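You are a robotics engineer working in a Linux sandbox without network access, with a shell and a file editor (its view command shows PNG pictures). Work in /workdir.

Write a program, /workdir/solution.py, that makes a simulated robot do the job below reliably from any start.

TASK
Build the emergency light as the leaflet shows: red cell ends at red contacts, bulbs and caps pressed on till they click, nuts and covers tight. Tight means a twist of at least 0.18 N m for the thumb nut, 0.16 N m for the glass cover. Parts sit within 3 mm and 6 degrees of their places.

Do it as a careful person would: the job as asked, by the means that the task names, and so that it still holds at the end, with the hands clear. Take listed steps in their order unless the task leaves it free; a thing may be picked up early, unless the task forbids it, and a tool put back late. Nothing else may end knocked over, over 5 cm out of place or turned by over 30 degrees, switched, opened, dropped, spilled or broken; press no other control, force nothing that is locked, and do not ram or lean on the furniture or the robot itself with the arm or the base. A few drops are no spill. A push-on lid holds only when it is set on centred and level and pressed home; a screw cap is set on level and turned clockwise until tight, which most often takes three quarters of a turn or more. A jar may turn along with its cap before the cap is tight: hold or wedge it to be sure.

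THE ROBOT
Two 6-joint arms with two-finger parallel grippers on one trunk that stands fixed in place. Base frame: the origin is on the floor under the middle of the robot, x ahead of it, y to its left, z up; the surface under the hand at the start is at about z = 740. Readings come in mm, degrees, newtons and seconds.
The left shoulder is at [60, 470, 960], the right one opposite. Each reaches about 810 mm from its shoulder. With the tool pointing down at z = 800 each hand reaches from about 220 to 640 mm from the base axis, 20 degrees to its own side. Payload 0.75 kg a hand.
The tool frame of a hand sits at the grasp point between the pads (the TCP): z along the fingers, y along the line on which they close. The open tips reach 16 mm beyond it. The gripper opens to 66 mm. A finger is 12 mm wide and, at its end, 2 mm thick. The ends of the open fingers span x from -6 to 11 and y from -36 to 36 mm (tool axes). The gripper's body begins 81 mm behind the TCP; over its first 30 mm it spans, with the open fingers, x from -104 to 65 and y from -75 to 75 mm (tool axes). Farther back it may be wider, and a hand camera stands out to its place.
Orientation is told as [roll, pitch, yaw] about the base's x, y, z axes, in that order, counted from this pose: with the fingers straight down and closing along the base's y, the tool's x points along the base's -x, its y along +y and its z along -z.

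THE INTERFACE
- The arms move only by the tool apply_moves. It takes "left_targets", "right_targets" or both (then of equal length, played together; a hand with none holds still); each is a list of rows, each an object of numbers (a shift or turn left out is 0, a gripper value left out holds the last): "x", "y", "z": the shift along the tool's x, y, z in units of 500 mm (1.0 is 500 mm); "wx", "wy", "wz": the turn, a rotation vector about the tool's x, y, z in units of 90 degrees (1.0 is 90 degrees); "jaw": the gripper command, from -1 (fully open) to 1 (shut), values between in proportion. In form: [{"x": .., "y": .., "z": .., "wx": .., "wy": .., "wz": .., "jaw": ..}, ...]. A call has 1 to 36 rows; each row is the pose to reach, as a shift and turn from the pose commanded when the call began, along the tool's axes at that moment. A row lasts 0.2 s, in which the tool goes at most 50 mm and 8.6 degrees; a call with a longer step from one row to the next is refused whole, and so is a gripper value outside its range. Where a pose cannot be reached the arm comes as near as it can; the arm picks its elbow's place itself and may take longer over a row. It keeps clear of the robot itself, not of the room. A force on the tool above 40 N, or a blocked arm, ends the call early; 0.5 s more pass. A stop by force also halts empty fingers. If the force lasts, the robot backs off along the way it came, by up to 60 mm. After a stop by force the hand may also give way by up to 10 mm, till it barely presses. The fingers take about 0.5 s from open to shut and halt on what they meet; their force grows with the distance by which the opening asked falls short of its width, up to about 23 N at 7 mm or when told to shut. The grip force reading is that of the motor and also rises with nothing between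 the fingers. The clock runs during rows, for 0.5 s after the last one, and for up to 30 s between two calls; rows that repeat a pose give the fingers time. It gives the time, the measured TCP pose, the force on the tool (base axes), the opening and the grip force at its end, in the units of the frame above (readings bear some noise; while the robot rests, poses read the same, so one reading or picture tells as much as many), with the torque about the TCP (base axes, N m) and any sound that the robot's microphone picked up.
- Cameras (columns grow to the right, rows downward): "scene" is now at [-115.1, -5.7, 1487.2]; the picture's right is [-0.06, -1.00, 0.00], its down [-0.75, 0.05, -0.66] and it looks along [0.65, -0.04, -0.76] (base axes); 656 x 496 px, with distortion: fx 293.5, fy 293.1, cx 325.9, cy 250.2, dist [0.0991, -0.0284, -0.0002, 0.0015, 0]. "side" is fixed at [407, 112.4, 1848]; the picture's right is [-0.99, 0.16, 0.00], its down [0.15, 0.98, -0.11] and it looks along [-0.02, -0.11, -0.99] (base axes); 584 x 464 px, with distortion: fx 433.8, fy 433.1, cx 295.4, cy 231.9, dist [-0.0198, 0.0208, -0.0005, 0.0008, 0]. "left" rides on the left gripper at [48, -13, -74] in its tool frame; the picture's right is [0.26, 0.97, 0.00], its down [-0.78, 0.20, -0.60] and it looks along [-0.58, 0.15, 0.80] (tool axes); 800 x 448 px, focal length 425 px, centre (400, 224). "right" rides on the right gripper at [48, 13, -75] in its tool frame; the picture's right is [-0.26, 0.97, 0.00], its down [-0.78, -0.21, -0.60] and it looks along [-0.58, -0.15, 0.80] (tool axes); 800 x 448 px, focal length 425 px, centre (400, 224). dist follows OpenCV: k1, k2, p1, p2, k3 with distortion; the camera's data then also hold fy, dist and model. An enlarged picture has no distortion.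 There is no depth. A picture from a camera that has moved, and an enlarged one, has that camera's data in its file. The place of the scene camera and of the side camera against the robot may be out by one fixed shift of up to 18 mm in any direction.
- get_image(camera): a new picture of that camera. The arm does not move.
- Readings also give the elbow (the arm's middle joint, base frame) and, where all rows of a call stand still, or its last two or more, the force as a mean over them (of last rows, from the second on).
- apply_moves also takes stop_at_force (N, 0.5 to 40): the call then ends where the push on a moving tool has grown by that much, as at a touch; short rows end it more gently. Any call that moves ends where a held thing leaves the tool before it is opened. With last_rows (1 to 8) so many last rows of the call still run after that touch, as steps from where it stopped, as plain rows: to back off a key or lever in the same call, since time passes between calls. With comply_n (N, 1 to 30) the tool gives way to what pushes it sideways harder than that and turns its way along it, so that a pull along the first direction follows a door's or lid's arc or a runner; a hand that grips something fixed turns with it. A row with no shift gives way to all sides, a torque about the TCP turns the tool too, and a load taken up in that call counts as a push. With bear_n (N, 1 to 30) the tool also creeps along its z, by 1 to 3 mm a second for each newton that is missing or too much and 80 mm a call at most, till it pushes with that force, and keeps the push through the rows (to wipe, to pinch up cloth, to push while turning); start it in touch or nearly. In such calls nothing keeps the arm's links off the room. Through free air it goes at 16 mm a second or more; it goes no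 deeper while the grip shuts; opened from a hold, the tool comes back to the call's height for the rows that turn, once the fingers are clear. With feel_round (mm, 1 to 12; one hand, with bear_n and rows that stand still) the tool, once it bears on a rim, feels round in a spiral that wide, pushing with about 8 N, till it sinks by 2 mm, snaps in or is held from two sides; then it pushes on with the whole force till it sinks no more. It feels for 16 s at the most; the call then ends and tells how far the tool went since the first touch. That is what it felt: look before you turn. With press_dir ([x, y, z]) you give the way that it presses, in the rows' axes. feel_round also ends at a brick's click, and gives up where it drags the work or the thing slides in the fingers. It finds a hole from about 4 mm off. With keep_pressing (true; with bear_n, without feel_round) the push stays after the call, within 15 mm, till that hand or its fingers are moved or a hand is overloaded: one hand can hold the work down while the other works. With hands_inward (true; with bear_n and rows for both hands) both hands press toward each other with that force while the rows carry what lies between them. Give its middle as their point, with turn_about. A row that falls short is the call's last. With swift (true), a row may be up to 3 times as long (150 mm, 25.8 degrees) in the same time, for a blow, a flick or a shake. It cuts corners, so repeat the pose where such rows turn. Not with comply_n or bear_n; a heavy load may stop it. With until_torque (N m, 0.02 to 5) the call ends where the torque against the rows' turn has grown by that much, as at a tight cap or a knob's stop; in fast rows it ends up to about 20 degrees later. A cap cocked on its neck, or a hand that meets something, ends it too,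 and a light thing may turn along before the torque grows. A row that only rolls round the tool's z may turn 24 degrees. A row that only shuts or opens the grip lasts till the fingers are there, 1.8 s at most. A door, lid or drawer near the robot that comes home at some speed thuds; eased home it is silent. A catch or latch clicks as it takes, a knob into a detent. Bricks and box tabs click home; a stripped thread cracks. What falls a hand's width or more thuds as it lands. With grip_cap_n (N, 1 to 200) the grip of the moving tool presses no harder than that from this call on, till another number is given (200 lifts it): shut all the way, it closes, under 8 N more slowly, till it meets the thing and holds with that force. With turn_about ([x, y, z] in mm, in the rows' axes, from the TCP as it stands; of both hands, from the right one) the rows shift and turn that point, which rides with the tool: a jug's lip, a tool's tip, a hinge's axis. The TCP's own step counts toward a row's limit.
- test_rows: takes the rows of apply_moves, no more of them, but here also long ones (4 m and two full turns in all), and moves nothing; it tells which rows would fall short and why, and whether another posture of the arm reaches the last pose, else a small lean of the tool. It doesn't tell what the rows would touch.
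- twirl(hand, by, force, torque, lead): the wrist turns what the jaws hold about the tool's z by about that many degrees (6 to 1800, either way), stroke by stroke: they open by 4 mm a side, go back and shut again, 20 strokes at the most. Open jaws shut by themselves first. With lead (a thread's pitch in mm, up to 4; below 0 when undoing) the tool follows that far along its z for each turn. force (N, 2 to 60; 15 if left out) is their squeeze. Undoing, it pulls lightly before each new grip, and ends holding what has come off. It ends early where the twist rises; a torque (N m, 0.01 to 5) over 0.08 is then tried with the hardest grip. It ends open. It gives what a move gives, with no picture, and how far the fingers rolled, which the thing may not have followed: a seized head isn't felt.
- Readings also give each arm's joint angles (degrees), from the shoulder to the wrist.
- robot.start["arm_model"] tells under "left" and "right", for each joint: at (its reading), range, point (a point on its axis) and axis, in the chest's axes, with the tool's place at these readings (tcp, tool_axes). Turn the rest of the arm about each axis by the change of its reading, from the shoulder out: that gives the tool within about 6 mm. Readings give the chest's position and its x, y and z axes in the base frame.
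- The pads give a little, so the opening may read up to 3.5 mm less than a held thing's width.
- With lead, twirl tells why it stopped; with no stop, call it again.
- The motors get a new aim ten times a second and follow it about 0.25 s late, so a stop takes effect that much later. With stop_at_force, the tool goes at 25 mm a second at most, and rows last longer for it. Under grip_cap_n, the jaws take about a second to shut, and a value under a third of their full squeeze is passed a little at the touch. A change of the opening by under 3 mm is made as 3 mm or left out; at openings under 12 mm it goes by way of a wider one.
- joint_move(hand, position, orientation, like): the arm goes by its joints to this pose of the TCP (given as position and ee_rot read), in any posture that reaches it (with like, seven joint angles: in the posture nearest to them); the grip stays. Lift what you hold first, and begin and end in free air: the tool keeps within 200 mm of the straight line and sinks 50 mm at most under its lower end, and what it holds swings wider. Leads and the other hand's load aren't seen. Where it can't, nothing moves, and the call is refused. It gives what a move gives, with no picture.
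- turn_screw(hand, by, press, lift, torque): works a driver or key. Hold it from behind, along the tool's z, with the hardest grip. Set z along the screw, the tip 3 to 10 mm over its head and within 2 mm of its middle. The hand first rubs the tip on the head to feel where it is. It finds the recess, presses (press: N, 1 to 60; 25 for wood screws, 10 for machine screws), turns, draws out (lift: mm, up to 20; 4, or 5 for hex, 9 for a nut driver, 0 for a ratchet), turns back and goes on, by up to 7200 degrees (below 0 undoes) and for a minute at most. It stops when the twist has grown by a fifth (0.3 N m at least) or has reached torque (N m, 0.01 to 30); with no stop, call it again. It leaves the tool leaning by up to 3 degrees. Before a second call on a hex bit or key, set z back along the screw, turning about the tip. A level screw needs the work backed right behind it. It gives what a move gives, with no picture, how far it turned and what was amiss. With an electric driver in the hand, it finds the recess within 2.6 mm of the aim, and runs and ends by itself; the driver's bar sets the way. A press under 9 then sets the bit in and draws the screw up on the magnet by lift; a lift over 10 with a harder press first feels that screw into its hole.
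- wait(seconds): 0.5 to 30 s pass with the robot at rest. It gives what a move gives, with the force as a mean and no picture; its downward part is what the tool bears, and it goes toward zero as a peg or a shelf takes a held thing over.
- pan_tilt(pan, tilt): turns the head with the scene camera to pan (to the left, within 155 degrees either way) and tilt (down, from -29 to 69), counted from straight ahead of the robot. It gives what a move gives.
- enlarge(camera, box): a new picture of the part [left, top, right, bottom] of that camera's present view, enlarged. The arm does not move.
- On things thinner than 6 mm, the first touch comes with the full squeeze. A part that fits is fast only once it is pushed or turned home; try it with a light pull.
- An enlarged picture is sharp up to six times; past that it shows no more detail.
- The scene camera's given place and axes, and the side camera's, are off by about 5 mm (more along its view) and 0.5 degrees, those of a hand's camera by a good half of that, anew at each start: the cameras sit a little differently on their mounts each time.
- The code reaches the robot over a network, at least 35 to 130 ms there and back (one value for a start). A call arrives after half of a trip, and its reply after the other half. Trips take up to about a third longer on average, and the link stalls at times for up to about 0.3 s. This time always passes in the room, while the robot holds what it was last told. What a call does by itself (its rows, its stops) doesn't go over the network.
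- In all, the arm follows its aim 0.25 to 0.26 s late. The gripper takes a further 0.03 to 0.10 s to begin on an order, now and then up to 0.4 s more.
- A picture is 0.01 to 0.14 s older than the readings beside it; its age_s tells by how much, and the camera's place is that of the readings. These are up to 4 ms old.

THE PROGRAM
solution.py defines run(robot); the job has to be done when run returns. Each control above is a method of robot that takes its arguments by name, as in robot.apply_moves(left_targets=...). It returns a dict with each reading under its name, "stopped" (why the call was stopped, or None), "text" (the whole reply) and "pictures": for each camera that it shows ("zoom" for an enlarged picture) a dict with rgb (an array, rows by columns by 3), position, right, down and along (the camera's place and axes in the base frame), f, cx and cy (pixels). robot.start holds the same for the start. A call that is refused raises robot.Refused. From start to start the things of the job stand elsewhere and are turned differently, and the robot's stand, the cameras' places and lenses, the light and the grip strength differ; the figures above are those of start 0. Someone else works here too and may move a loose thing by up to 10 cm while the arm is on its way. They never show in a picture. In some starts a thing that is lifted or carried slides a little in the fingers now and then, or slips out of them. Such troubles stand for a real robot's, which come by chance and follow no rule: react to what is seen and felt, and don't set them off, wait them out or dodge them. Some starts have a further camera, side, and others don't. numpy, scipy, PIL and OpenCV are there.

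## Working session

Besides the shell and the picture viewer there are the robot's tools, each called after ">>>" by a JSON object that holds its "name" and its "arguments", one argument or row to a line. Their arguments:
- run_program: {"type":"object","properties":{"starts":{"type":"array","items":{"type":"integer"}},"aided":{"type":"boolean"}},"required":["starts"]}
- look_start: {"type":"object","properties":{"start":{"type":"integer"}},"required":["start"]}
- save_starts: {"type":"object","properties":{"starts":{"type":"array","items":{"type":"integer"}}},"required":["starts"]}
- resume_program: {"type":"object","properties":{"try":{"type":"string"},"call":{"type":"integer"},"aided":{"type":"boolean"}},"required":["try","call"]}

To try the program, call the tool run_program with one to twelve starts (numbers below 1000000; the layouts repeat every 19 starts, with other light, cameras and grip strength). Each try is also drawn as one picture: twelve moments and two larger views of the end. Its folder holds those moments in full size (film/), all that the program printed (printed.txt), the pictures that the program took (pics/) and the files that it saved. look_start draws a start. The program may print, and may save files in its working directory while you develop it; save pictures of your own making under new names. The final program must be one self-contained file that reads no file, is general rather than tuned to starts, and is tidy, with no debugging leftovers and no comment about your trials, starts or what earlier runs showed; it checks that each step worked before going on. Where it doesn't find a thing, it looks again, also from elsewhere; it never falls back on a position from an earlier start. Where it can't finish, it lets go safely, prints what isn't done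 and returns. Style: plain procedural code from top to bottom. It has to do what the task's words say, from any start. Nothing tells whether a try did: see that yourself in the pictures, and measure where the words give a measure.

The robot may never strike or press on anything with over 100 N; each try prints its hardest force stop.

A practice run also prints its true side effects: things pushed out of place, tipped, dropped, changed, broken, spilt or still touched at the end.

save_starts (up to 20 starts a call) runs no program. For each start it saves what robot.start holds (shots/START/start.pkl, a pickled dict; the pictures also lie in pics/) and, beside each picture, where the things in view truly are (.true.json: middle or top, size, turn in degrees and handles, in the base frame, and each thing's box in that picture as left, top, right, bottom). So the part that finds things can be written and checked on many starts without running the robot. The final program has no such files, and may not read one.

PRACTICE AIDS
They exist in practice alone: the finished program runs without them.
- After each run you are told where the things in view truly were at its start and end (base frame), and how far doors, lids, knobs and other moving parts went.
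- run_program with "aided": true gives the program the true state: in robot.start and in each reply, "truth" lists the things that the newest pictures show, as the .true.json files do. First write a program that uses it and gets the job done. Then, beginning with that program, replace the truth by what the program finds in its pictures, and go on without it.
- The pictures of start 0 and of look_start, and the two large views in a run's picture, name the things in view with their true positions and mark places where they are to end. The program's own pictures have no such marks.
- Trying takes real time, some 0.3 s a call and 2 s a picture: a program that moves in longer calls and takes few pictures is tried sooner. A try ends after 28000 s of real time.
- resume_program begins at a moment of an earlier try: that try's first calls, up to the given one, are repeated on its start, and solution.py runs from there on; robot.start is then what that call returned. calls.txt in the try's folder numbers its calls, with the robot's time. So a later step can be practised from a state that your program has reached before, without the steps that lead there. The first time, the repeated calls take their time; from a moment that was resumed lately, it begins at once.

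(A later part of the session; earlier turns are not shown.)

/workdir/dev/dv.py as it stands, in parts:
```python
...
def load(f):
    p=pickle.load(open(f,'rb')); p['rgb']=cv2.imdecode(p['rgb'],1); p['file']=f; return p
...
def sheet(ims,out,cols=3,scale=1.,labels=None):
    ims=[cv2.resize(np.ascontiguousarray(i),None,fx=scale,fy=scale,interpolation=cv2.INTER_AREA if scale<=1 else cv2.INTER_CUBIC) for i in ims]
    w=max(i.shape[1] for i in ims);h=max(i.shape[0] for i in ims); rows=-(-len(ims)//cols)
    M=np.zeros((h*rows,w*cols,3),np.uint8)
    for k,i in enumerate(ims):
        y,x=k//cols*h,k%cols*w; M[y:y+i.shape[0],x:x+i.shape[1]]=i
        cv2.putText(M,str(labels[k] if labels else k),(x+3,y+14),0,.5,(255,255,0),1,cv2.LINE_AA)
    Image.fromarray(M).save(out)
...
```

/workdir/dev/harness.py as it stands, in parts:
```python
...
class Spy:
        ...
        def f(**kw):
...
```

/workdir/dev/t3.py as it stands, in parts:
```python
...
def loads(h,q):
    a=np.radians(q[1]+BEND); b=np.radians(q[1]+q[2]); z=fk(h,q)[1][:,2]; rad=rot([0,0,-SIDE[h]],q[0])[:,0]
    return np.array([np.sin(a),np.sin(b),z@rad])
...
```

```bash
cd /workdir && cat dev/all1.py | head -30; cat > dev/sh.py <<'E'
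import sys; sys.path.insert(0,'/workdir/dev')
from dv import *
run=sys.argv[1]; ns=[int(a) for a in sys.argv[2:] if a.isdigit()]
fs=sorted(glob.glob(f'/workdir/runs/{run}/p*.pkl')); ps=[load(f) for f in fs if (int(f[-8:-4]) in ns if len(ns)!=2 else ns[0]<=int(f[-8:-4])<=ns[1])]
sheet([p['rgb'] for p in ps],'/workdir/v.png',2 if len(ps)<=6 else 3,1. if len(ps)<=4 else .8 if len(ps)<=6 else .6,[p['file'][-8:-4]+p['cam'] for p in ps])
E
python dev/sh.py 027_start0 280 297; python - <<'E'
import json
for l in open('/workdir/runs/027_start0/log.jsonl'):
    d=json.loads(l)
    if d['n']>=286 and 'left_position' in d.get('r',{}): r=d['r']; print(d['n'],d['name'],r['left_position'],r['left_wrist_force'],r['left_torque'],r['stopped'],r['left_joint angles'], d['kw'].get('left_targets'))
E
```

```text
import pickle,glob,json,os,time,sys
for _f in sorted(glob.glob('/workdir/dev/p[0-9]_*.py')): exec(compile(open(_f).read(),_f,'exec'))
exec(open("/workdir/dev/dv.py").read())
def note(*a): print(*a)
np.set_printoptions(precision=2,suppress=True,linewidth=200)
TR5={'left':np.r_[-0.22,0.07,-0.45,0.64,-0.25,-2.78,-3,-.2,-1.6,-2.4,1.9,1.2,0,0,0],'right':np.r_[0.67,0.27,0.14,-2.48,1.98,2.51,7.2,2.6,-1.8,-4.9,-1.6,-2.0,0,0,0]}
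def truths(s):
    th={}
    for f in glob.glob(f'/workdir/shots/{s%19}/pics/*.true.json'):
        for t in json.load(open(f))['things']: th[(t['name'],)+tuple(t['centre'])]=t
    return list(th.values())
def oldview(p,trim):
    h=p['cam']; world['reading']=p['r']; arms[h].update(trim=trim[h],mount=inverse(read_pose(h))@camera_pose(p))
    return make_view(p['rgb'],tool(h)@camera_mount(h),p['f'],(p['cx']-.5,p['cy']-.5))
_ov=oldview
def oldview(p,trim):
    v=_ov(p,trim); v['blind']=finger_outlines(v,tool(p['cam']),opening(p['cam'])); return v
def sceneviews(P): return [make_view(p['rgb'],camera_pose(p),p['f'],(p['cx']-.5,p['cy']-.5)) for p in P if p['cam']=='scene']
def handview(p):
    h=p['cam']; arms[h].update(p['arms'][h]); world.setdefault('clicks',0); take_reading(p['r'])
    v=make_view(p['rgb'],tool(h)@camera_mount(h),p['f'],(p['cx']-.5,p['cy']-.5)); v['blind']=finger_outlines(v,tool(h),opening(h)); return v
286 apply_moves [386.7, -17.3, 860.5] [-11.3, 20.7, -4.0] [-0.28, -0.21, -0.16] None [62.7, 46.0, 0.0, 59.5, -21.5, 64.9, 67.3] {'n': 4, 'last': {'x': -0.2146277518200368, 'y': -0.03514474722231367, 'z': 0.021317987533278255, 'wx': 0.01712754762324649, 'wy': 0.017272269175964725, 'wz': 0.07391375625335023}}
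287 apply_moves [489.2, -0.7, 838.9] [-13.0, 16.1, -1.8] [0.28, 0.24, 0.15] None [52.5, 55.8, 0.0, 45.2, -17.6, 62.4, 47.9] {'n': 4, 'last': {'x': -0.17956751135232094, 'y': 0.042363987876697054, 'z': 0.11867351260731994, 'wx': 0.03782560609345664, 'wy': -0.02051957725386935, 'wz': 0.07892497286440119}}
289 apply_moves [488.8, -2.9, 832.4] [-16.8, 21.8, -1.1] [0.25, 0.35, 0.18] None [52.6, 56.7, 0.0, 44.8, -17.7, 62.0, 47.7] {'n': 2, 'last': {'x': -0.0011975167360301383, 'y': 0.0006428069807195414, 'z': 0.011793978138996181, 'wx': -0.001991552813219182, 'wy': -0.0038557954036612923, 'wz': 0.002911053785638189}}
290 apply_moves [492.2, -2.6, 825.0] [2.1, -3.4, 1.9] [0.22, 0.33, 0.13] None [52.5, 57.4, 0.0, 45.0, -18.6, 60.8, 48.6] {'n': 2, 'last': {'x': 0.010934078157195699, 'y': 0.0101498632396071, 'z': 0.024197594140472574, 'wx': -0.008325014400656378, 'wy': 0.004554674928253505, 'wz': -0.0026783645980135887}}
292 apply_moves [490.7, -0.6, 819.3] [-15.2, 20.5, -1.8] [-0.27, -0.28, -0.12] None [52.4, 57.8, 0.0, 45.0, -18.2, 61.1, 48.3] {'n': 2, 'last': {'x': 0.004433901508313966, 'y': 0.002647157769892999, 'z': 0.004040550537415811, 'wx': 1.2291792481599283e-05, 'wy': 0.00743937983374697, 'wz': 0.0017347333398814236}}
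293 apply_moves [491.7, -0.1, 819.3] [6.2, -9.3, -10.8] [-0.08, -0.13, -0.02] None [52.2, 57.8, 0.0, 44.9, -17.8, 60.9, 48.0] {'n': 2, 'last': {'x': -0.026465312069366972, 'y': -0.0061691046410450095, 'z': -0.03902448737762529, 'wx': 0.017120043032768845, 'wy': -0.019498902873986566, 'wz': -0.007677237710398219}}
294 apply_moves [493.3, -1.9, 810.5] [-11.0, 11.6, 10.0] [0.03, 0.37, 0.03] None [52.3, 58.7, 0.0, 45.3, -18.6, 59.2, 48.9] {'n': 5, 'last': {'x': 0.04101466934202495, 'y': 0.0041208481608399836, 'z': 0.070838547423298, 'wx': -0.013645090816469061, 'wy': 0.010351087339986747, 'wz': 0.006775805857646071}}
295 apply_moves [493.1, -2.2, 820.0] [16.4, -21.9, -12.1] [0.39, 0.16, 0.1] None [52.4, 58.7, 0.0, 43.2, -18.1, 61.9, 47.8] {'n': 2, 'last': {'x': -0.04639878942131486, 'y': -0.009193654650329676, 'z': -0.08457031753921887, 'wx': 0.01669705691670009, 'wy': -0.018048519892497113, 'wz': -0.005857814262347199}}
297 apply_moves [491.2, -0.6, 816.1] [-18.0, 23.0, -2.6] [-0.31, -0.29, -0.16] stopped in row 2 (left hand): the force on the tool passed its limit at 40 N (the readings are from after the stop); the commanded pose is now the measured one [52.4, 58.7, 0.0, 43.9, -18.0, 61.7, 47.9] {'n': 2, 'last': {'x': 0.006822260986735728, 'y': 0.004752375960481288, 'z': 0.0004935328809688145, 'wx': 0.0010728050648822227, 'wy': 0.000991743458064518, 'wz': -0.0032355923074482745}}
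298 apply_moves [488.3, 0.8, 830.3] [-13.7, 18.8, -1.8] [-0.45, -0.19, -0.16] stopped in row 4 (left hand): the force on the tool passed its limit at 40 N (the readings are from after the stop); the commanded pose is now the measured one [52.4, 58.7, 0.0, 40.7, -17.0, 66.6, 46.8] {'n': 4, 'last': {'x': -0.06634981236585327, 'y': -0.006319586021639282, 'z': -0.1334947782866925, 'wx': 0.021830210741378597, 'wy': -0.02497743332899833, 'wz': -0.008919280554573684}}
299 apply_moves [484.4, 4.7, 835.9] [2.3, -4.5, 1.8] [0.32, 0.16, 0.07] stopped in row 4 (left hand): the force on the tool passed its limit at 40 N (the readings are from after the stop); the commanded pose is now the measured one [52.5, 58.7, 0.0, 39.3, -16.6, 69.9, 45.6] {'n': 4, 'last': {'x': -0.06110007051939556, 'y': -0.0029849451043630496, 'z': -0.13540443913034095, 'wx': 0.02223397421682828, 'wy': -0.024649687267291887, 'wz': -0.00865166753010644}}
```

View /workdir/v.png

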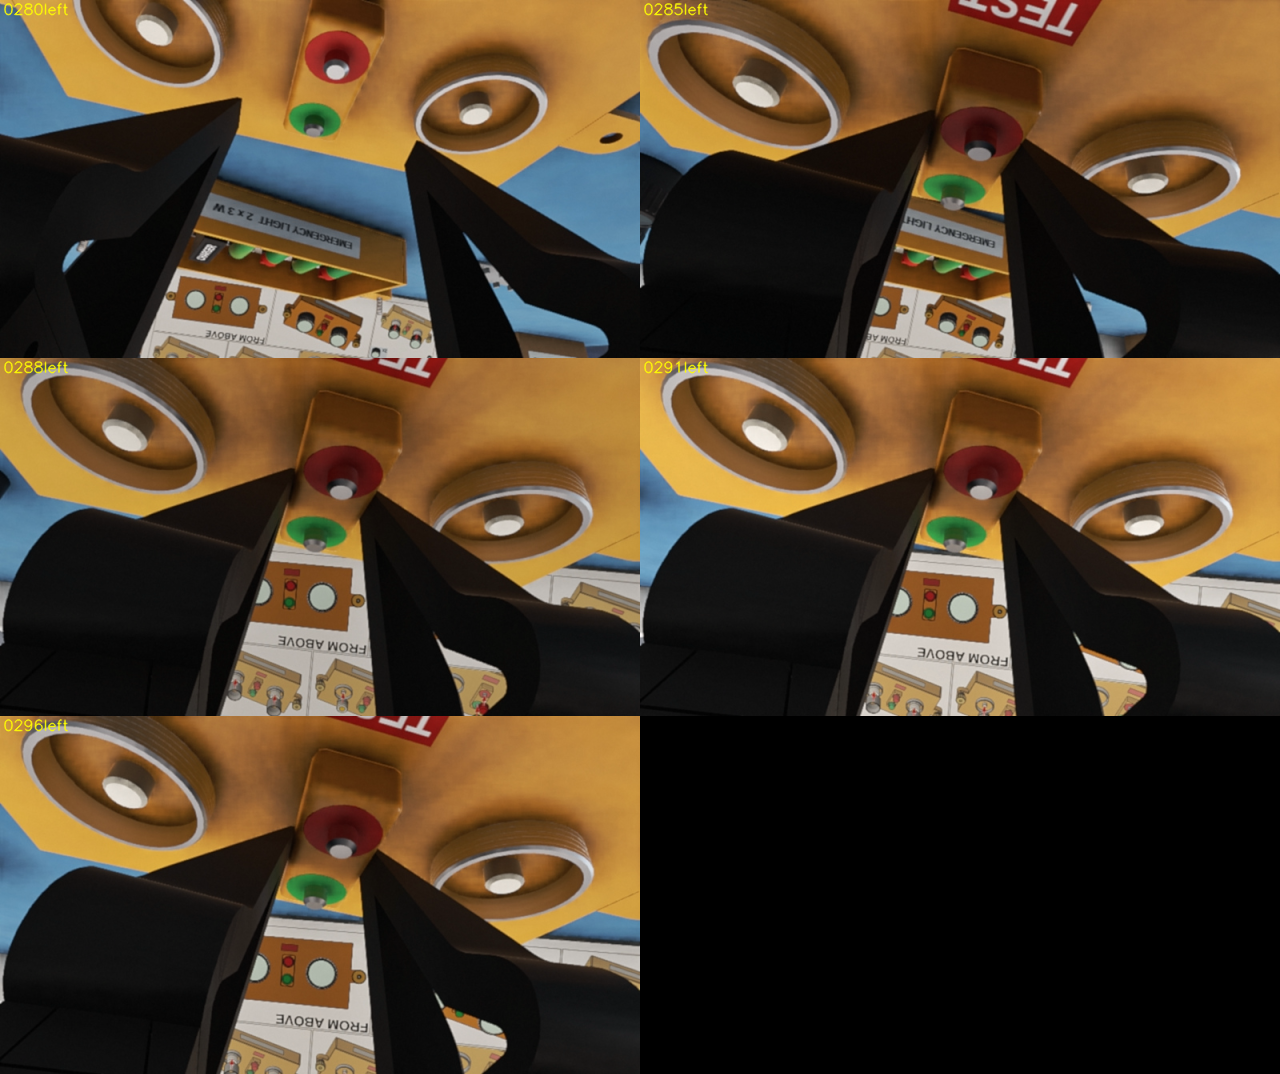

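```bash
cd /workdir && python - <<'E'
import json,numpy as np
for s in (0,1,2,5):
    L=[json.loads(l) for l in open(f'/workdir/runs/027_start{s}/log.jsonl')]
    F=[]
    for d in L:
        r=d.get('r',{})
        if r.get('stopped') and 'twist' not in r['stopped'] and 'torque' not in r['stopped']: print(s,d['n'],d['tag'],r['stopped'][:200])
        if d['name']=='apply_moves':
            h='left' if 'left_targets' in d['kw'] else 'right'
            F.append((r[h+'_joint angles'][3],np.linalg.norm(r[h+'_wrist_force'])))
        if r.get('heard'): print('   heard',s,d['n'],d['tag'],r['heard'])
    F=np.array(F); print([(a,round(F[(F[:,0]>=a)&(F[:,0]<a+8),1].max(initial=0))) for a in range(30,110,8)])
E
grep -v ' sight ' runs/027_start1/notes.txt | grep -v 'in hand 0.[6-9]\|work 0.[7-9]\|route' | cut -c1-220
```

```text
0 268 charger module stopped in row 3 (left hand): it sank and bears again, or is held from two sides; the commanded pose is now the measured one
0 297 front plate stopped in row 2 (left hand): the force on the tool passed its limit at 40 N (the readings are from after the stop); the commanded pose is now the measured one
0 298 front plate stopped in row 4 (left hand): the force on the tool passed its limit at 40 N (the readings are from after the stop); the commanded pose is now the measured one
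0 299 front plate stopped in row 4 (left hand): the force on the tool passed its limit at 40 N (the readings are from after the stop); the commanded pose is now the measured one
[(30, 38), (38, 33), (46, 30), (54, 26), (62, 23), (70, 18), (78, 19), (86, 14), (94, 16), (102, 0)]
1 102 cell stopped in row 4 (left hand): the held thing left the tool; the commanded pose is now the measured one
1 387 thumb nut stopped in row 4 (right hand): the held thing left the tool; the commanded pose is now the measured one
   heard 1 516 green cap snap
   heard 1 550 red cap snap
   heard 1 645 bulb snap
1 718 glass cover stopped in row 4 (left hand): the held thing left the tool; the commanded pose is now the measured one
[(30, 29), (38, 34), (46, 32), (54, 26), (62, 25), (70, 22), (78, 18), (86, 15), (94, 16), (102, 13)]
2 496 green cap stopped in row 5 (right hand): the force on the tool passed its limit at 40 N (the readings are from after the stop); the commanded pose is now the measured one
2 507 green cap stopped in row 5 (right hand): the force on the tool passed its limit at 40 N (the readings are from after the stop); the commanded pose is now the measured one
   heard 2 538 red cap snap
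   heard 2 562 bulb snap
   heard 2 609 bulb snap
[(30, 28), (38, 33), (46, 36), (54, 27), (62, 21), (70, 21), (78, 17), (86, 19), (94, 16), (102, 15)]
   heard 5 472 green cap snap
   heard 5 499 red cap snap
   heard 5 527 bulb snap
[(30, 35), (38, 32), (46, 38), (54, 30), (62, 24), (70, 21), (78, 20), (86, 21), (94, 20), (102, 16)]
46 t117 misfits [0.6 0.9 1.0 0.6 0.5 0.5 0.8 0.8 0.4 0.7 0.8 0.9 0.4 1.5 0.4 0.6 0.7 1.0 1.3 1.4 0.7 0.8 1.2 1.1 0.9 0.7 0.9 0.7 0.8 1.4 1.4 0.9 0.8 0.7] ([0.1 0.0 -0.0 0.4 -0.3 0.4 -0.8 0.3 0.6 2.1 -1.2 -0.5 0.0 -0.2 0.
52 t117 survey ((froate [285.0 70.0] 0.86) (mainal [329.0 414.0] 0.97) (glaver [583.0 -198.0] 0.97) (bululb [421.0 -254.0] 0.94) (bululb [385.0 -156.0] 0.94) (glaver [494.0 -169.0] 0.93) (surule [342.0 474.0] 0.92) (cele
52 t117 CHECKPOINT cell
52 t117 ===== cell left  2.39 0.00 [562.6 334.1] [476.8 97.1] [41.6 55.8 55.1 -0.4 69.3 41.7]
54 t129 hover cell 0.82 [1.0 -1.1 -2.0 -0.0 -0.0 1.7]
58 t134 closed 16.60 18 [0.2 0.0 1.0 -0.1 0.0 -0.2] 32.90
69 t146 in 0 [2.5 -0.4 20.0 -0.2 -0.2 -0.2] [0.1 0.9 -0.3 0.1 -0.1 0.4] [-10.7 10.1 6.8]
73 t150 seen 0.75 [-0.2 -0.5 -0.9 -0.0 1.7 0.0]
73 t150 ===== cell left  4.20 16.00 [605.5 246.5] [477.6 31.2] [50.4 58.6 51.0 -14.4 61.2 56.4]
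76 t154 hover cell 0.68 [1.7 -2.1 -0.7 -0.0 0.0 -0.3]
80 t159 closed 16.90 18 [-0.5 0.7 -1.2 0.0 -0.1 -0.0] 32.80
89 t168 in 0 [-0.1 0.8 16.0 0.0 0.1 -0.1] [0.7 0.3 -0.3 -0.3 -0.5 0.2] [-3.5 4.6 5.8]
93 t172 seen 0.68 [0.1 0.4 -0.9 -0.0 1.2 0.3]
93 t172 ===== cell left  4.85 24.00 [680.7 334.7] [477.2 64.1] [50.4 49.9 70.3 -25.6 47.3 65.9]
96 t176 hover cell 0.96 [2.3 -3.3 -2.5 0.0 0.1 -1.0]
101 t182 closed 16.60 18 [-0.9 -0.0 -1.5 0.2 0.2 -0.0] 33.30
102 t184 TROUBLE the left hand was stopped
112 t192 survey ((froate [285.0 70.0] 0.85) (glaver [583.0 -198.0] 0.97) (mainal [329.0 414.0] 0.96) (bululb [421.0 -254.0] 0.94) (bululb [385.0 -156.0] 0.94) (glaver [494.0 -169.0] 0.93) (surule [342.0 474.0] 0.92) (cel
112 t192 ===== cell left  3.63 0.00 [483.4 310.8] [476.5 130.1] [38.9 51.0 64.8 -0.1 64.6 38.9]
114 t201 hover cell 0.95 [-1.0 -2.7 1.6 0.0 -0.0 -0.5]
117 t205 closed 16.60 18 [0.2 -0.6 0.8 -0.1 -0.4 0.2] 33.00
128 t216 in 0 [0.9 -1.5 18.9 -0.2 0.0 0.1] [-0.6 0.0 -0.8 -0.3 -0.2 -0.4] [2.9 -2.4 8.7]
132 t220 seen 0.97 [-0.4 -0.2 -1.6 -0.0 0.5 0.2]
132 t220 ===== cell left  4.79 16.00 [678.4 326.1] [477.1 64.4] [48.2 52.5 63.2 -15.1 54.8 56.0]
135 t224 hover cell 0.92 [2.2 -2.8 -2.2 0.0 0.1 -0.9]
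140 t229 closed 16.40 18 [-0.6 0.2 -1.3 -0.3 0.1 0.3] 33.30
150 t239 in 0 [-0.1 -0.5 17.5 0.1 -0.1 0.1] [-1.2 0.3 -0.9 0.0 0.3 0.2] [-10.3 10.4 8.9]
154 t243 seen 0.97 [-0.7 -0.2 -1.3 -0.0 0.5 0.0]
154 t243 CHECKPOINT surge
154 t243 ===== surge module left relay 9.79 16.00 [342.3 474.4] [380.0 -60.0] [58.7 57.8 54.0 0.1 52.4 -1.9]
158 t258 hover surge module 0.75 [2.1 -0.9 -0.0 -0.0 0.0 -0.8]
161 t262 closed 26.80 28 [-0.8 0.4 -0.9 -0.0 0.3 -0.3] 32.80
169 t272 down [1.1 -1.3 -0.4 -0.2 -0.2 -0.2]
172 t276 ===== surge module right  4.45 16.00 [381.1 -61.3] [506.0 -38.7] [47.4 61.7 43.5 -11.4 64.0 53.7]
177 t291 hover surge module 0.82 [0.7 -0.8 -0.0 0.0 -0.0 0.5]
180 t294 closed 20.80 22 [1.2 -0.1 -0.1 0.2 0.1 -0.1] 32.80
191 t304 in 0 [-1.8 -1.4 4.2 -0.2 0.3 -0.3] [1.7 0.1 1.1 -0.2 -0.1 0.3] [-16.1 -15.8 4.1]
195 t308 seen 0.76 [0.1 -0.2 0.2 -0.1 -0.3 -0.1]
195 t308 CHECKPOINT mains
195 t308 ===== mains terminal left  8.96 24.00 [328.9 413.8] [451.7 -38.2] [59.0 67.3 34.9 -22.7 67.0 -113.9]
198 t329 hover mains terminal 0.78 [2.0 -1.3 0.1 -0.0 0.0 -0.3]
201 t332 closed 20.80 22 [-1.0 1.3 -0.2 0.0 0.0 -0.0] 33.40
210 t342 in 0 [0.8 1.1 7.1 0.4 -0.1 0.2] [-0.4 -0.7 0.8 -0.0 -0.3 -0.2] [-4.9 7.6 8.4]
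214 t346 seen 0.93 [0.2 -0.2 1.0 0.5 -0.8 -0.4]
214 t346 CHECKPOINT charger
214 t346 ===== charger module left  5.28 24.00 [408.1 253.4] [477.7 -2.5] [55.1 61.5 45.9 -23.2 61.0 -115.0]
217 t350 hover charger module 0.93 [0.7 -1.0 0.1 0.0 -0.0 -0.3]
220 t354 closed 16.90 18 [-0.6 1.3 1.0 0.2 0.4 -0.1] 33.10
231 t365 in 0 [1.1 -0.2 8.5 -0.0 -0.2 0.2] [-0.1 0.3 -0.1 -0.2 0.1 -0.1] [-10.5 14.6 8.2]
235 t370 seen 0.96 [0.0 -0.1 0.1 -0.0 0.0 -0.1]
235 t370 CHECKPOINT front
235 t370 ===== front plate left  1.99 8.00 [284.6 70.3] [477.3 43.5] [47.5 58.2 43.9 -6.6 73.0 49.6]
237 t376 hover front plate 0.88 [-0.1 0.6 1.0 -0.0 -0.0 -0.4]
240 t380 closed 23.70 24 [0.6 -0.5 -0.7 -0.1 0.0 -0.2] 31.80
248 t387 in 0 [-1.0 -0.8 19.3 0.1 0.2 -0.2] [0.9 -0.8 0.1 0.1 0.2 0.1] [2.0 -2.5 6.0]
252 t391 seen 0.87 [-0.0 -0.0 0.0 -0.0 0.1 0.0]
259 t397 survey ((glaver [583.0 -198.0] 0.97) (bululb [421.0 -254.0] 0.94) (bululb [385.0 -157.0] 0.94) (glaver [494.0 -169.0] 0.93) (thunut [319.0 266.0] 0.94) (reftor [493.0 -348.0] 0.92) (thunut [236.0 347.0] 0.92) (r
259 t397 CHECKPOINT thumb
259 t397 ===== thumb nut left  1.02 0.00 [318.5 266.1] [475.8 172.9] [35.4 41.8 74.9 -0.3 63.7 6.0]
261 t403 hover thumb nut 0.70 [1.5 0.8 0.0 0.0 0.0 -0.0]
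264 t406 closed 24.20 25.60 [-1.2 -0.5 -1.5 -0.1 0.4 -0.0] 33.30
268 t410 in hand 0.59 [0.1 -0.0 -0.1 -0.0 0.0 0.0] 24.20
270 t411 in hand 0.50 [0.0 0.1 0.0 -0.1 0.1 0.0] 24.20
272 t413 in 0 [-0.9 -0.4 13.8 0.1 0.1 -0.0] [2.1 -2.3 11.3 -0.5 -0.7 -0.1] [-0.1 0.0 12.4]
274 t414 in hand 0.31 [-0.3 -0.0 0.1 0.1 -0.0 -0.0] 24.20
275 t416 in 1 [-0.2 -0.7 15.2 0.2 0.3 -0.1] [-0.3 0.0 6.9 -0.3 0.0 -0.0] [1.3 -0.1 11.3]
277 t419 stroke 0 -159.77 5.54 [-1.4 0.6 6.7 -0.1 -0.9] 0.01 False
281 t432 stroke 1 -159.36 4.65 [-0.3 0.6 6.0 0.4 -1.2] 0.01 False
285 t445 stroke 2 -159.29 3.77 [-0.4 0.3 5.5 0.5 -1.3] 0.03 False
289 t459 stroke 3 -159.49 2.88 [-1.1 0.8 4.6 0.4 -1.2] 0.01 False
293 t471 stroke 4 -159.09 1.99 [0.6 0.3 4.6 0.8 -1.7] 0.12 False
299 t484 stroke 5 -159.98 1.10 [0.2 0.7 0.2 0.1 0.1] 0.03 False
303 t496 stroke 6 -159.80 0.22 [0.3 1.1 -2.2 0.2 0.3] 0.03 False
307 t507 stroke 7 -30.88 0 [-2.5 4.2 -3.7 1.2 1.3] -0.06 True
338 t539 twists [0.0 8.0 7.3 7.7 4.0 13.3 11.0 1.7 8.7 5.3 2.3] 22.60
344 t550 stroke 8 112.34 0 [-3.4 -1.2 2.1 0.6 0.3] -0.18 True
360 t565 twists [0.0 20.0 26.7 24.7 25.3 29.7] 24.20
364 t569 seen 0.66 [-0.7 0.2 0.7 -0.5 -0.5 0.0]
364 t569 ===== thumb nut left relay 6.54 8.00 [236.2 346.7] [300.0 -50.0] [68.3 58.9 51.6 -8.9 69.1 -94.1]
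366 t573 hover thumb nut 0.64 [2.0 1.1 0.0 -0.0 -0.0 -0.0]
370 t578 closed 24.40 25.60 [-0.3 -0.2 0.0 -0.1 0.1 -0.2] 32.80
372 t579 in hand 0.54 [0.4 -0.1 0.1 -0.0 0.0 -0.0] 24.40
374 t584 in hand 0.46 [-0.0 0.3 0.1 0.1 -0.0 0.0] 24.40
376 t586 down [0.7 -0.1 0.2 -0.2 -0.3 -0.0]
379 t591 ===== thumb nut right  1.26 0.00 [300.7 -50.1] [479.7 -86.4] [42.0 54.3 50.6 1.4 74.4 -1.8]
382 t603 hover thumb nut 0.55 [-0.3 -0.6 0.0 0.0 -0.0 -0.0]
386 t607 closed 25.00 25.60 [-0.1 0.3 1.3 0.2 -0.0 -0.2] 33.30
387 t609 TROUBLE the right hand was stopped
397 t618 survey ((glaver [583.0 -198.0] 0.97) (bululb [421.0 -254.0] 0.94) (bululb [385.0 -156.0] 0.94) (glaver [494.0 -169.0] 0.93) (reftor [493.0 -348.0] 0.92) (thunut [301.0 -51.0] 0.92) (redcap [339.0 -212.0] 0.87) (
397 t618 ===== thumb nut right  1.27 0.00 [301.5 -50.5] [479.7 -86.4] [42.0 54.3 50.6 1.4 74.4 -1.8]
399 t625 hover thumb nut 0.55 [0.1 0.6 0.0 0.0 0.0 -0.0]
405 t632 closed 24.70 25.60 [-0.1 0.2 1.0 0.3 -0.1 -0.1] 32.40
407 t633 in hand 0.52 [1.6 0.2 0.1 -0.1 -0.2 0.0] 24.70
409 t635 in hand 0.29 [0.5 0.0 -0.1 -0.1 0.1 -0.0] 24.70
412 t637 in hand 0.25 [0.6 0.0 0.0 -0.1 0.1 -0.0] 24.70
415 t641 in 0 [0.5 -0.2 18.0 0.2 -0.3 0.3] [0.2 -0.9 10.6 0.3 -0.1 -0.1] [-13.0 -11.8 11.1]
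417 t642 in hand 0.33 [0.5 0.0 0.0 -0.0 0.1 -0.0] 24.70
420 t645 in 1 [-0.4 1.3 15.2 0.1 -0.2 0.0] [-0.7 1.3 5.1 0.1 0.3 0.3] [7.2 7.9 9.0]
422 t649 stroke 0 159.48 5.55 [-0.0 0.9 8.2 -0.5 -0.3] 0.04 False
426 t660 stroke 1 159.21 4.66 [0.2 2.6 6.5 -0.1 0.2] 0.02 False
432 t675 stroke 2 159.34 3.78 [-3.0 -0.5 1.3 0.0 0.0] 0.02 False
438 t688 stroke 3 160.05 2.89 [-0.7 3.7 2.6 0.3 -0.1] -0.02 False
443 t700 stroke 4 159.90 2.00 [-3.6 1.5 2.0 -0.2 -0.1] 0.07 False
447 t712 stroke 5 159.60 1.12 [-0.6 3.3 4.6 1.0 0.5] 0.09 False
452 t724 stroke 6 159.93 0.23 [-0.7 1.4 1.5 -0.0 -0.2] 0.04 False
456 t735 stroke 7 119.33 0 [-5.2 9.1 -1.2 0.7 0.3] -0.05 True
489 t770 twists [0.0 15.7 6.7 22.3 27.0 26.0 20.7 26.7 23.3 25.7] 21.80
493 t773 seen 0.46 [-1.4 1.1 -0.2 -0.3 -0.4 0.0]
493 t773 CHECKPOINT green
493 t773 ===== green cap right  7.44 32.00 [355.8 -252.8] [495.5 43.7] [52.6 54.9 52.9 -14.1 42.3 -149.2]
495 t782 hover green cap 0.79 [-1.5 0.1 0.0 -0.0 -0.0 -0.0]
499 t787 closed 14.30 15.00 [-0.2 -0.6 -1.6 -0.1 -0.1 0.1] 33.40
501 t788 in hand 0.52 [0.0 0.0 0.0 0.0 -0.0 0.0] 14.30
507 t796 in hand 0.00 [0.0 0.0 -0.0 0.0 -0.0 -0.0] 14.30
508 t798 in 0 [-0.5 -0.6 10.7 -0.2 0.1 0.2] [-0.4 0.2 0.7 -0.1 -0.2 0.2] [-8.8 -11.8 7.6]
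512 t802 seen 0.00 [0.0 0.0 0.0 0.0 0.0 0.0]
516 t806 press 12 [-2.9 -3.1 -2.4] [-0.4 -1.9 9.0] 1
519 t810 CHECKPOINT red
519 t810 ===== red cap right  6.02 24.00 [339.1 -211.7] [463.2 41.3] [54.3 54.6 51.0 -9.9 51.7 -150.9]
522 t818 hover red cap 0.88 [-1.4 0.6 0.0 -0.0 -0.0 -0.0]
525 t821 closed 17.90 19.00 [-1.2 -0.5 -1.0 -0.3 0.3 -0.0] 32.70
532 t830 in hand 0.00 [0.0 -0.0 0.0 -0.0 0.0 -0.0] 17.90
533 t832 in 0 [-1.0 -1.3 9.7 -0.2 0.4 -0.0] [0.2 -0.1 0.3 0.1 0.0 -0.1] [2.7 3.6 5.7]
537 t835 seen 0.88 [-0.7 -0.2 0.1 0.1 -0.1 0.0]
541 t840 press 12 [-0.3 -2.5 0.4] [8.5 12.6 8.7] 0
542 t842 press 21 [-4.3 -10.7 -3.2] [7.9 11.5 19.1] 0
543 t843 press 30 [-13.1 -26.0 -31.8] [7.9 9.7 12.0] 0
550 t852 press 12 [0.0 -0.9 -0.5] [9.7 14.3 12.9] 1
553 t856 CHECKPOINT bulb
553 t856 ===== bulb right  2.88 16.00 [384.8 -156.5] [481.9 -19.9] [46.4 52.1 54.8 1.5 56.3 1.1]
556 t864 hover bulb 0.90 [-0.5 0.1 0.1 0.0 -0.0 -0.0]
559 t868 closed 28.30 30 [-0.1 0.4 -0.3 0.1 -0.0 0.1] 32.90
568 t876 in 0 [0.3 -0.6 9.8 -0.2 0.6 0.1] [0.6 0.8 1.4 0.2 0.2 -0.1] [2.8 1.3 6.8]
572 t880 seen 0.56 [0.1 0.6 -0.4 -0.8 1.6 -0.0]
576 t884 press 12 [-1.3 -0.9 -0.6] [-0.2 -0.1 8.3] 0
577 t886 press 21 [-2.2 -2.6 -0.3] [13.8 14.8 17.8] 0
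578 t888 press 30 [-3.5 -3.9 -0.5] [12.8 13.3 25.2] 0
585 t897 press 12 [-1.4 -2.6 -0.4] [-10.4 -10.4 8.5] 0
586 t898 press 21 [-2.1 -3.7 -0.3] [1.0 2.2 17.1] 0
587 t900 press 30 [-3.5 -5.6 -0.7] [-1.3 -0.1 24.4] 0
590 t904 TROUBLE the bulb has not clicked
598 t911 survey ((glaver [583.0 -198.0] 0.97) (bululb [421.0 -254.0] 0.94) (glaver [494.0 -169.0] 0.93) (reftor [493.0 -348.0] 0.91) (reftor [276.0 -318.0] 0.59))
598 t911 ===== bulb right relay 4.62 8.00 [421.0 -253.7] [350.0 40.0] [60.0 55.7 56.4 1.5 59.2 2.3]
600 t918 hover bulb 0.87 [-0.7 -0.2 0.1 0.0 -0.0 -0.0]
603 t921 closed 28.60 30 [0.3 -0.8 1.2 0.0 -0.1 -0.2] 32.70
611 t930 down [-0.1 -0.2 -0.7 0.0 0.0 0.0]
614 t933 ===== bulb left  1.21 0.00 [349.9 39.8] [476.3 104.8] [41.1 50.8 56.0 -0.2 73.6 -1.6]
619 t947 hover bulb 0.85 [0.8 1.2 0.0 -0.0 -0.0 -0.0]
624 t952 closed 28.30 30 [-0.9 0.9 -0.4 -0.3 -0.2 -0.1] 32.80
634 t962 in 0 [-0.1 -0.6 11.9 -0.1 -0.2 -0.0] [0.2 -0.1 -0.0 -0.0 -0.2 -0.1] [4.0 -3.8 7.3]
638 t965 seen 0.72 [-0.2 -0.0 -0.5 1.0 2.2 0.0]
644 t972 press 12 [1.4 -0.5 -0.1] [-10.8 9.2 8.4] 0
645 t974 press 21 [1.5 -0.5 -1.2] [-2.7 2.4 15.9] 1
648 t978 CHECKPOINT reflector
648 t978 ===== reflector right  1.43 16.00 [492.8 -348.5] [482.5 -19.5] [46.2 52.2 53.4 2.2 58.0 0.6]
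651 t987 hover reflector 0.49 [0.6 -0.8 0.5 0.0 -0.1 -3.5]
655 t991 closed 39.80 41.00 [0.6 -1.4 -0.6 -0.3 -0.1 -0.4] 32.80
657 t993 in hand 0.58 [0.5 0.4 -1.0 -0.3 -0.4 0.1] 39.80
660 t996 in hand 0.52 [0.3 0.0 -0.2 0.0 0.2 -0.0] 39.80
663 t998 in hand 0.49 [0.1 0.0 -0.1 -0.1 0.1 0.0] 39.80
666 t1002 in 0 [-0.8 -1.3 9.8 -0.3 0.0 0.1] [-0.6 -1.1 1.2 -0.1 -0.2 0.0] [-11.7 -13.8 4.4]
670 t1006 seen 0.60 [-0.9 -0.7 1.5 -0.1 0.1 -0.0]
670 t1006 ===== reflector right  6.81 40.00 [276.4 -318.5] [475.6 104.3] [55.2 58.3 49.8 -7.7 31.7 -164.4]
673 t1010 hover reflector 0.78 [-1.4 -0.9 0.7 -0.1 0.0 -3.3]
677 t1015 closed 39.80 41.00 [-0.8 -0.0 -1.0 0.1 -0.1 -0.3] 33.10
683 t1025 in hand 0.48 [-0.1 0.1 -0.1 -0.1 -0.1 -0.1] 39.80
685 t1026 in hand 0.35 [0.1 0.0 -0.1 -0.0 0.0 -0.0] 39.80
686 t1028 in 0 [-0.3 -0.5 13.6 -0.1 0.2 0.2] [0.9 0.4 1.7 -0.1 -0.1 -0.1] [-13.5 -20.2 8.6]
690 t1032 seen 0.76 [0.5 0.9 1.7 0.5 -0.0 -0.0]
690 t1032 CHECKPOINT glass
690 t1032 ===== glass cover right relay 3.45 8.00 [494.2 -169.2] [350.0 50.0] [60.5 57.4 51.8 1.4 62.1 2.8]
694 t1041 hover glass cover 0.83 [-0.8 -0.6 0.5 -0.0 -0.0 0.1]
697 t1044 closed 55.40 57.00 [-0.9 -0.1 -1.7 -0.2 0.1 -0.0] 32.70
705 t1053 down [3.9 3.5 1.2 0.7 -0.4 0.1]
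708 t1057 ===== glass cover left  0.02 0.00 [353.9 53.5] [476.3 103.7] [41.3 49.8 56.9 -0.4 73.5 -1.4]
713 t1071 hover glass cover 0.62 [1.6 1.0 0.4 -0.0 -0.0 -0.6]
717 t1076 closed 56.20 57.00 [0.9 0.8 -1.6 -0.0 0.2 0.1] 32.70
718 t1078 TROUBLE the left hand was stopped
728 t1087 survey ((glaver [355.0 54.0] 0.97) (glaver [583.0 -198.0] 0.97))
728 t1087 ===== glass cover left  0.02 0.00 [354.8 53.8] [476.3 103.7] [41.3 49.8 56.9 -0.4 73.5 -1.4]
730 t1093 hover glass cover 0.81 [0.9 1.1 0.2 -0.1 -0.1 2.1]
734 t1098 closed 55.60 57.00 [-0.6 -1.0 -1.0 -0.2 -0.1 -0.2] 32.80
744 t1107 in 0 [1.1 -0.3 14.7 -0.4 -0.0 0.2] [-0.4 0.1 5.6 0.1 -0.0 0.1] [5.6 -6.7 11.8]
746 t1110 stroke 0 -159.60 4.12 [1.1 -0.4 5.1 -0.6 0.8] 0.05 False
750 t1124 stroke 1 -159.47 2.35 [0.0 -0.2 3.0 -0.5 0.8] 0.03 False
754 t1138 stroke 2 -159.68 0.58 [0.3 -0.2 3.7 -0.6 0.8] 0.03 False
759 t1148 stroke 3 56.41 0.01 [-2.2 1.2 0.4 -0.6 -0.4] -0.18 True
766 t1155 twists [0.0 22.0 32.7] 55.90
770 t1159 seen 0.95 [-0.2 0.2 1.3 0.4 -1.0 -0.0]
770 t1159 ===== glass cover left shift 3.83 16.00 [477.0 43.6] [437.0 3.6] [55.5 56.0 49.5 -15.3 67.5 64.4]
772 t1161 hover front plate 0.83 [0.1 0.2 0.1 -0.2 -0.1 0.0]
778 t1168 closed 23.70 24 [-0.9 -1.4 -0.0 0.1 0.1 0.0] 32.40
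784 t1178 towed [0.3 -0.2 1.0 -0.1 -0.5 -1.0]
788 t1182 ===== glass cover right  2.42 0.00 [582.8 -198.4] [441.1 -58.2] [46.8 51.3 54.0 1.5 74.1 0.7]
793 t1195 hover glass cover 0.67 [-0.6 -1.7 0.1 0.0 -0.0 -2.1]
800 t1202 closed 55.90 57.00 [1.7 0.4 4.6 0.3 -0.3 0.0] 33.00
809 t1211 in 0 [0.8 -0.2 12.9 -0.0 -0.1 -0.2] [0.4 0.7 6.4 0.1 0.1 0.1] [3.5 2.2 11.6]
811 t1215 stroke 0 159.53 4.12 [5.8 5.8 9.9 -0.2 1.0] 0.07 False
816 t1226 stroke 1 159.45 2.35 [-0.1 1.4 4.8 -0.3 0.0] 0.00 False
821 t1241 stroke 2 159.70 0.57 [0.4 0.7 0.1 -0.1 0.4] 0.02 False
826 t1254 stroke 3 159.52 0 [0.9 0.4 -0.1 -0.2 -0.2] 0.05 False
830 t1267 stroke 4 159.62 0 [1.1 1.4 -2.3 -0.2 0.0] 0.02 False
835 t1280 stroke 5 93.20 0 [-6.8 -4.3 -2.5 -1.5 0.1] -0.24 True
844 t1291 twists [0.0 29.3] 55.10
848 t1294 seen 0.92 [-0.7 -0.2 0.6 0.3 0.2 0.0]
849 t1300 END 881.81 102.92
```

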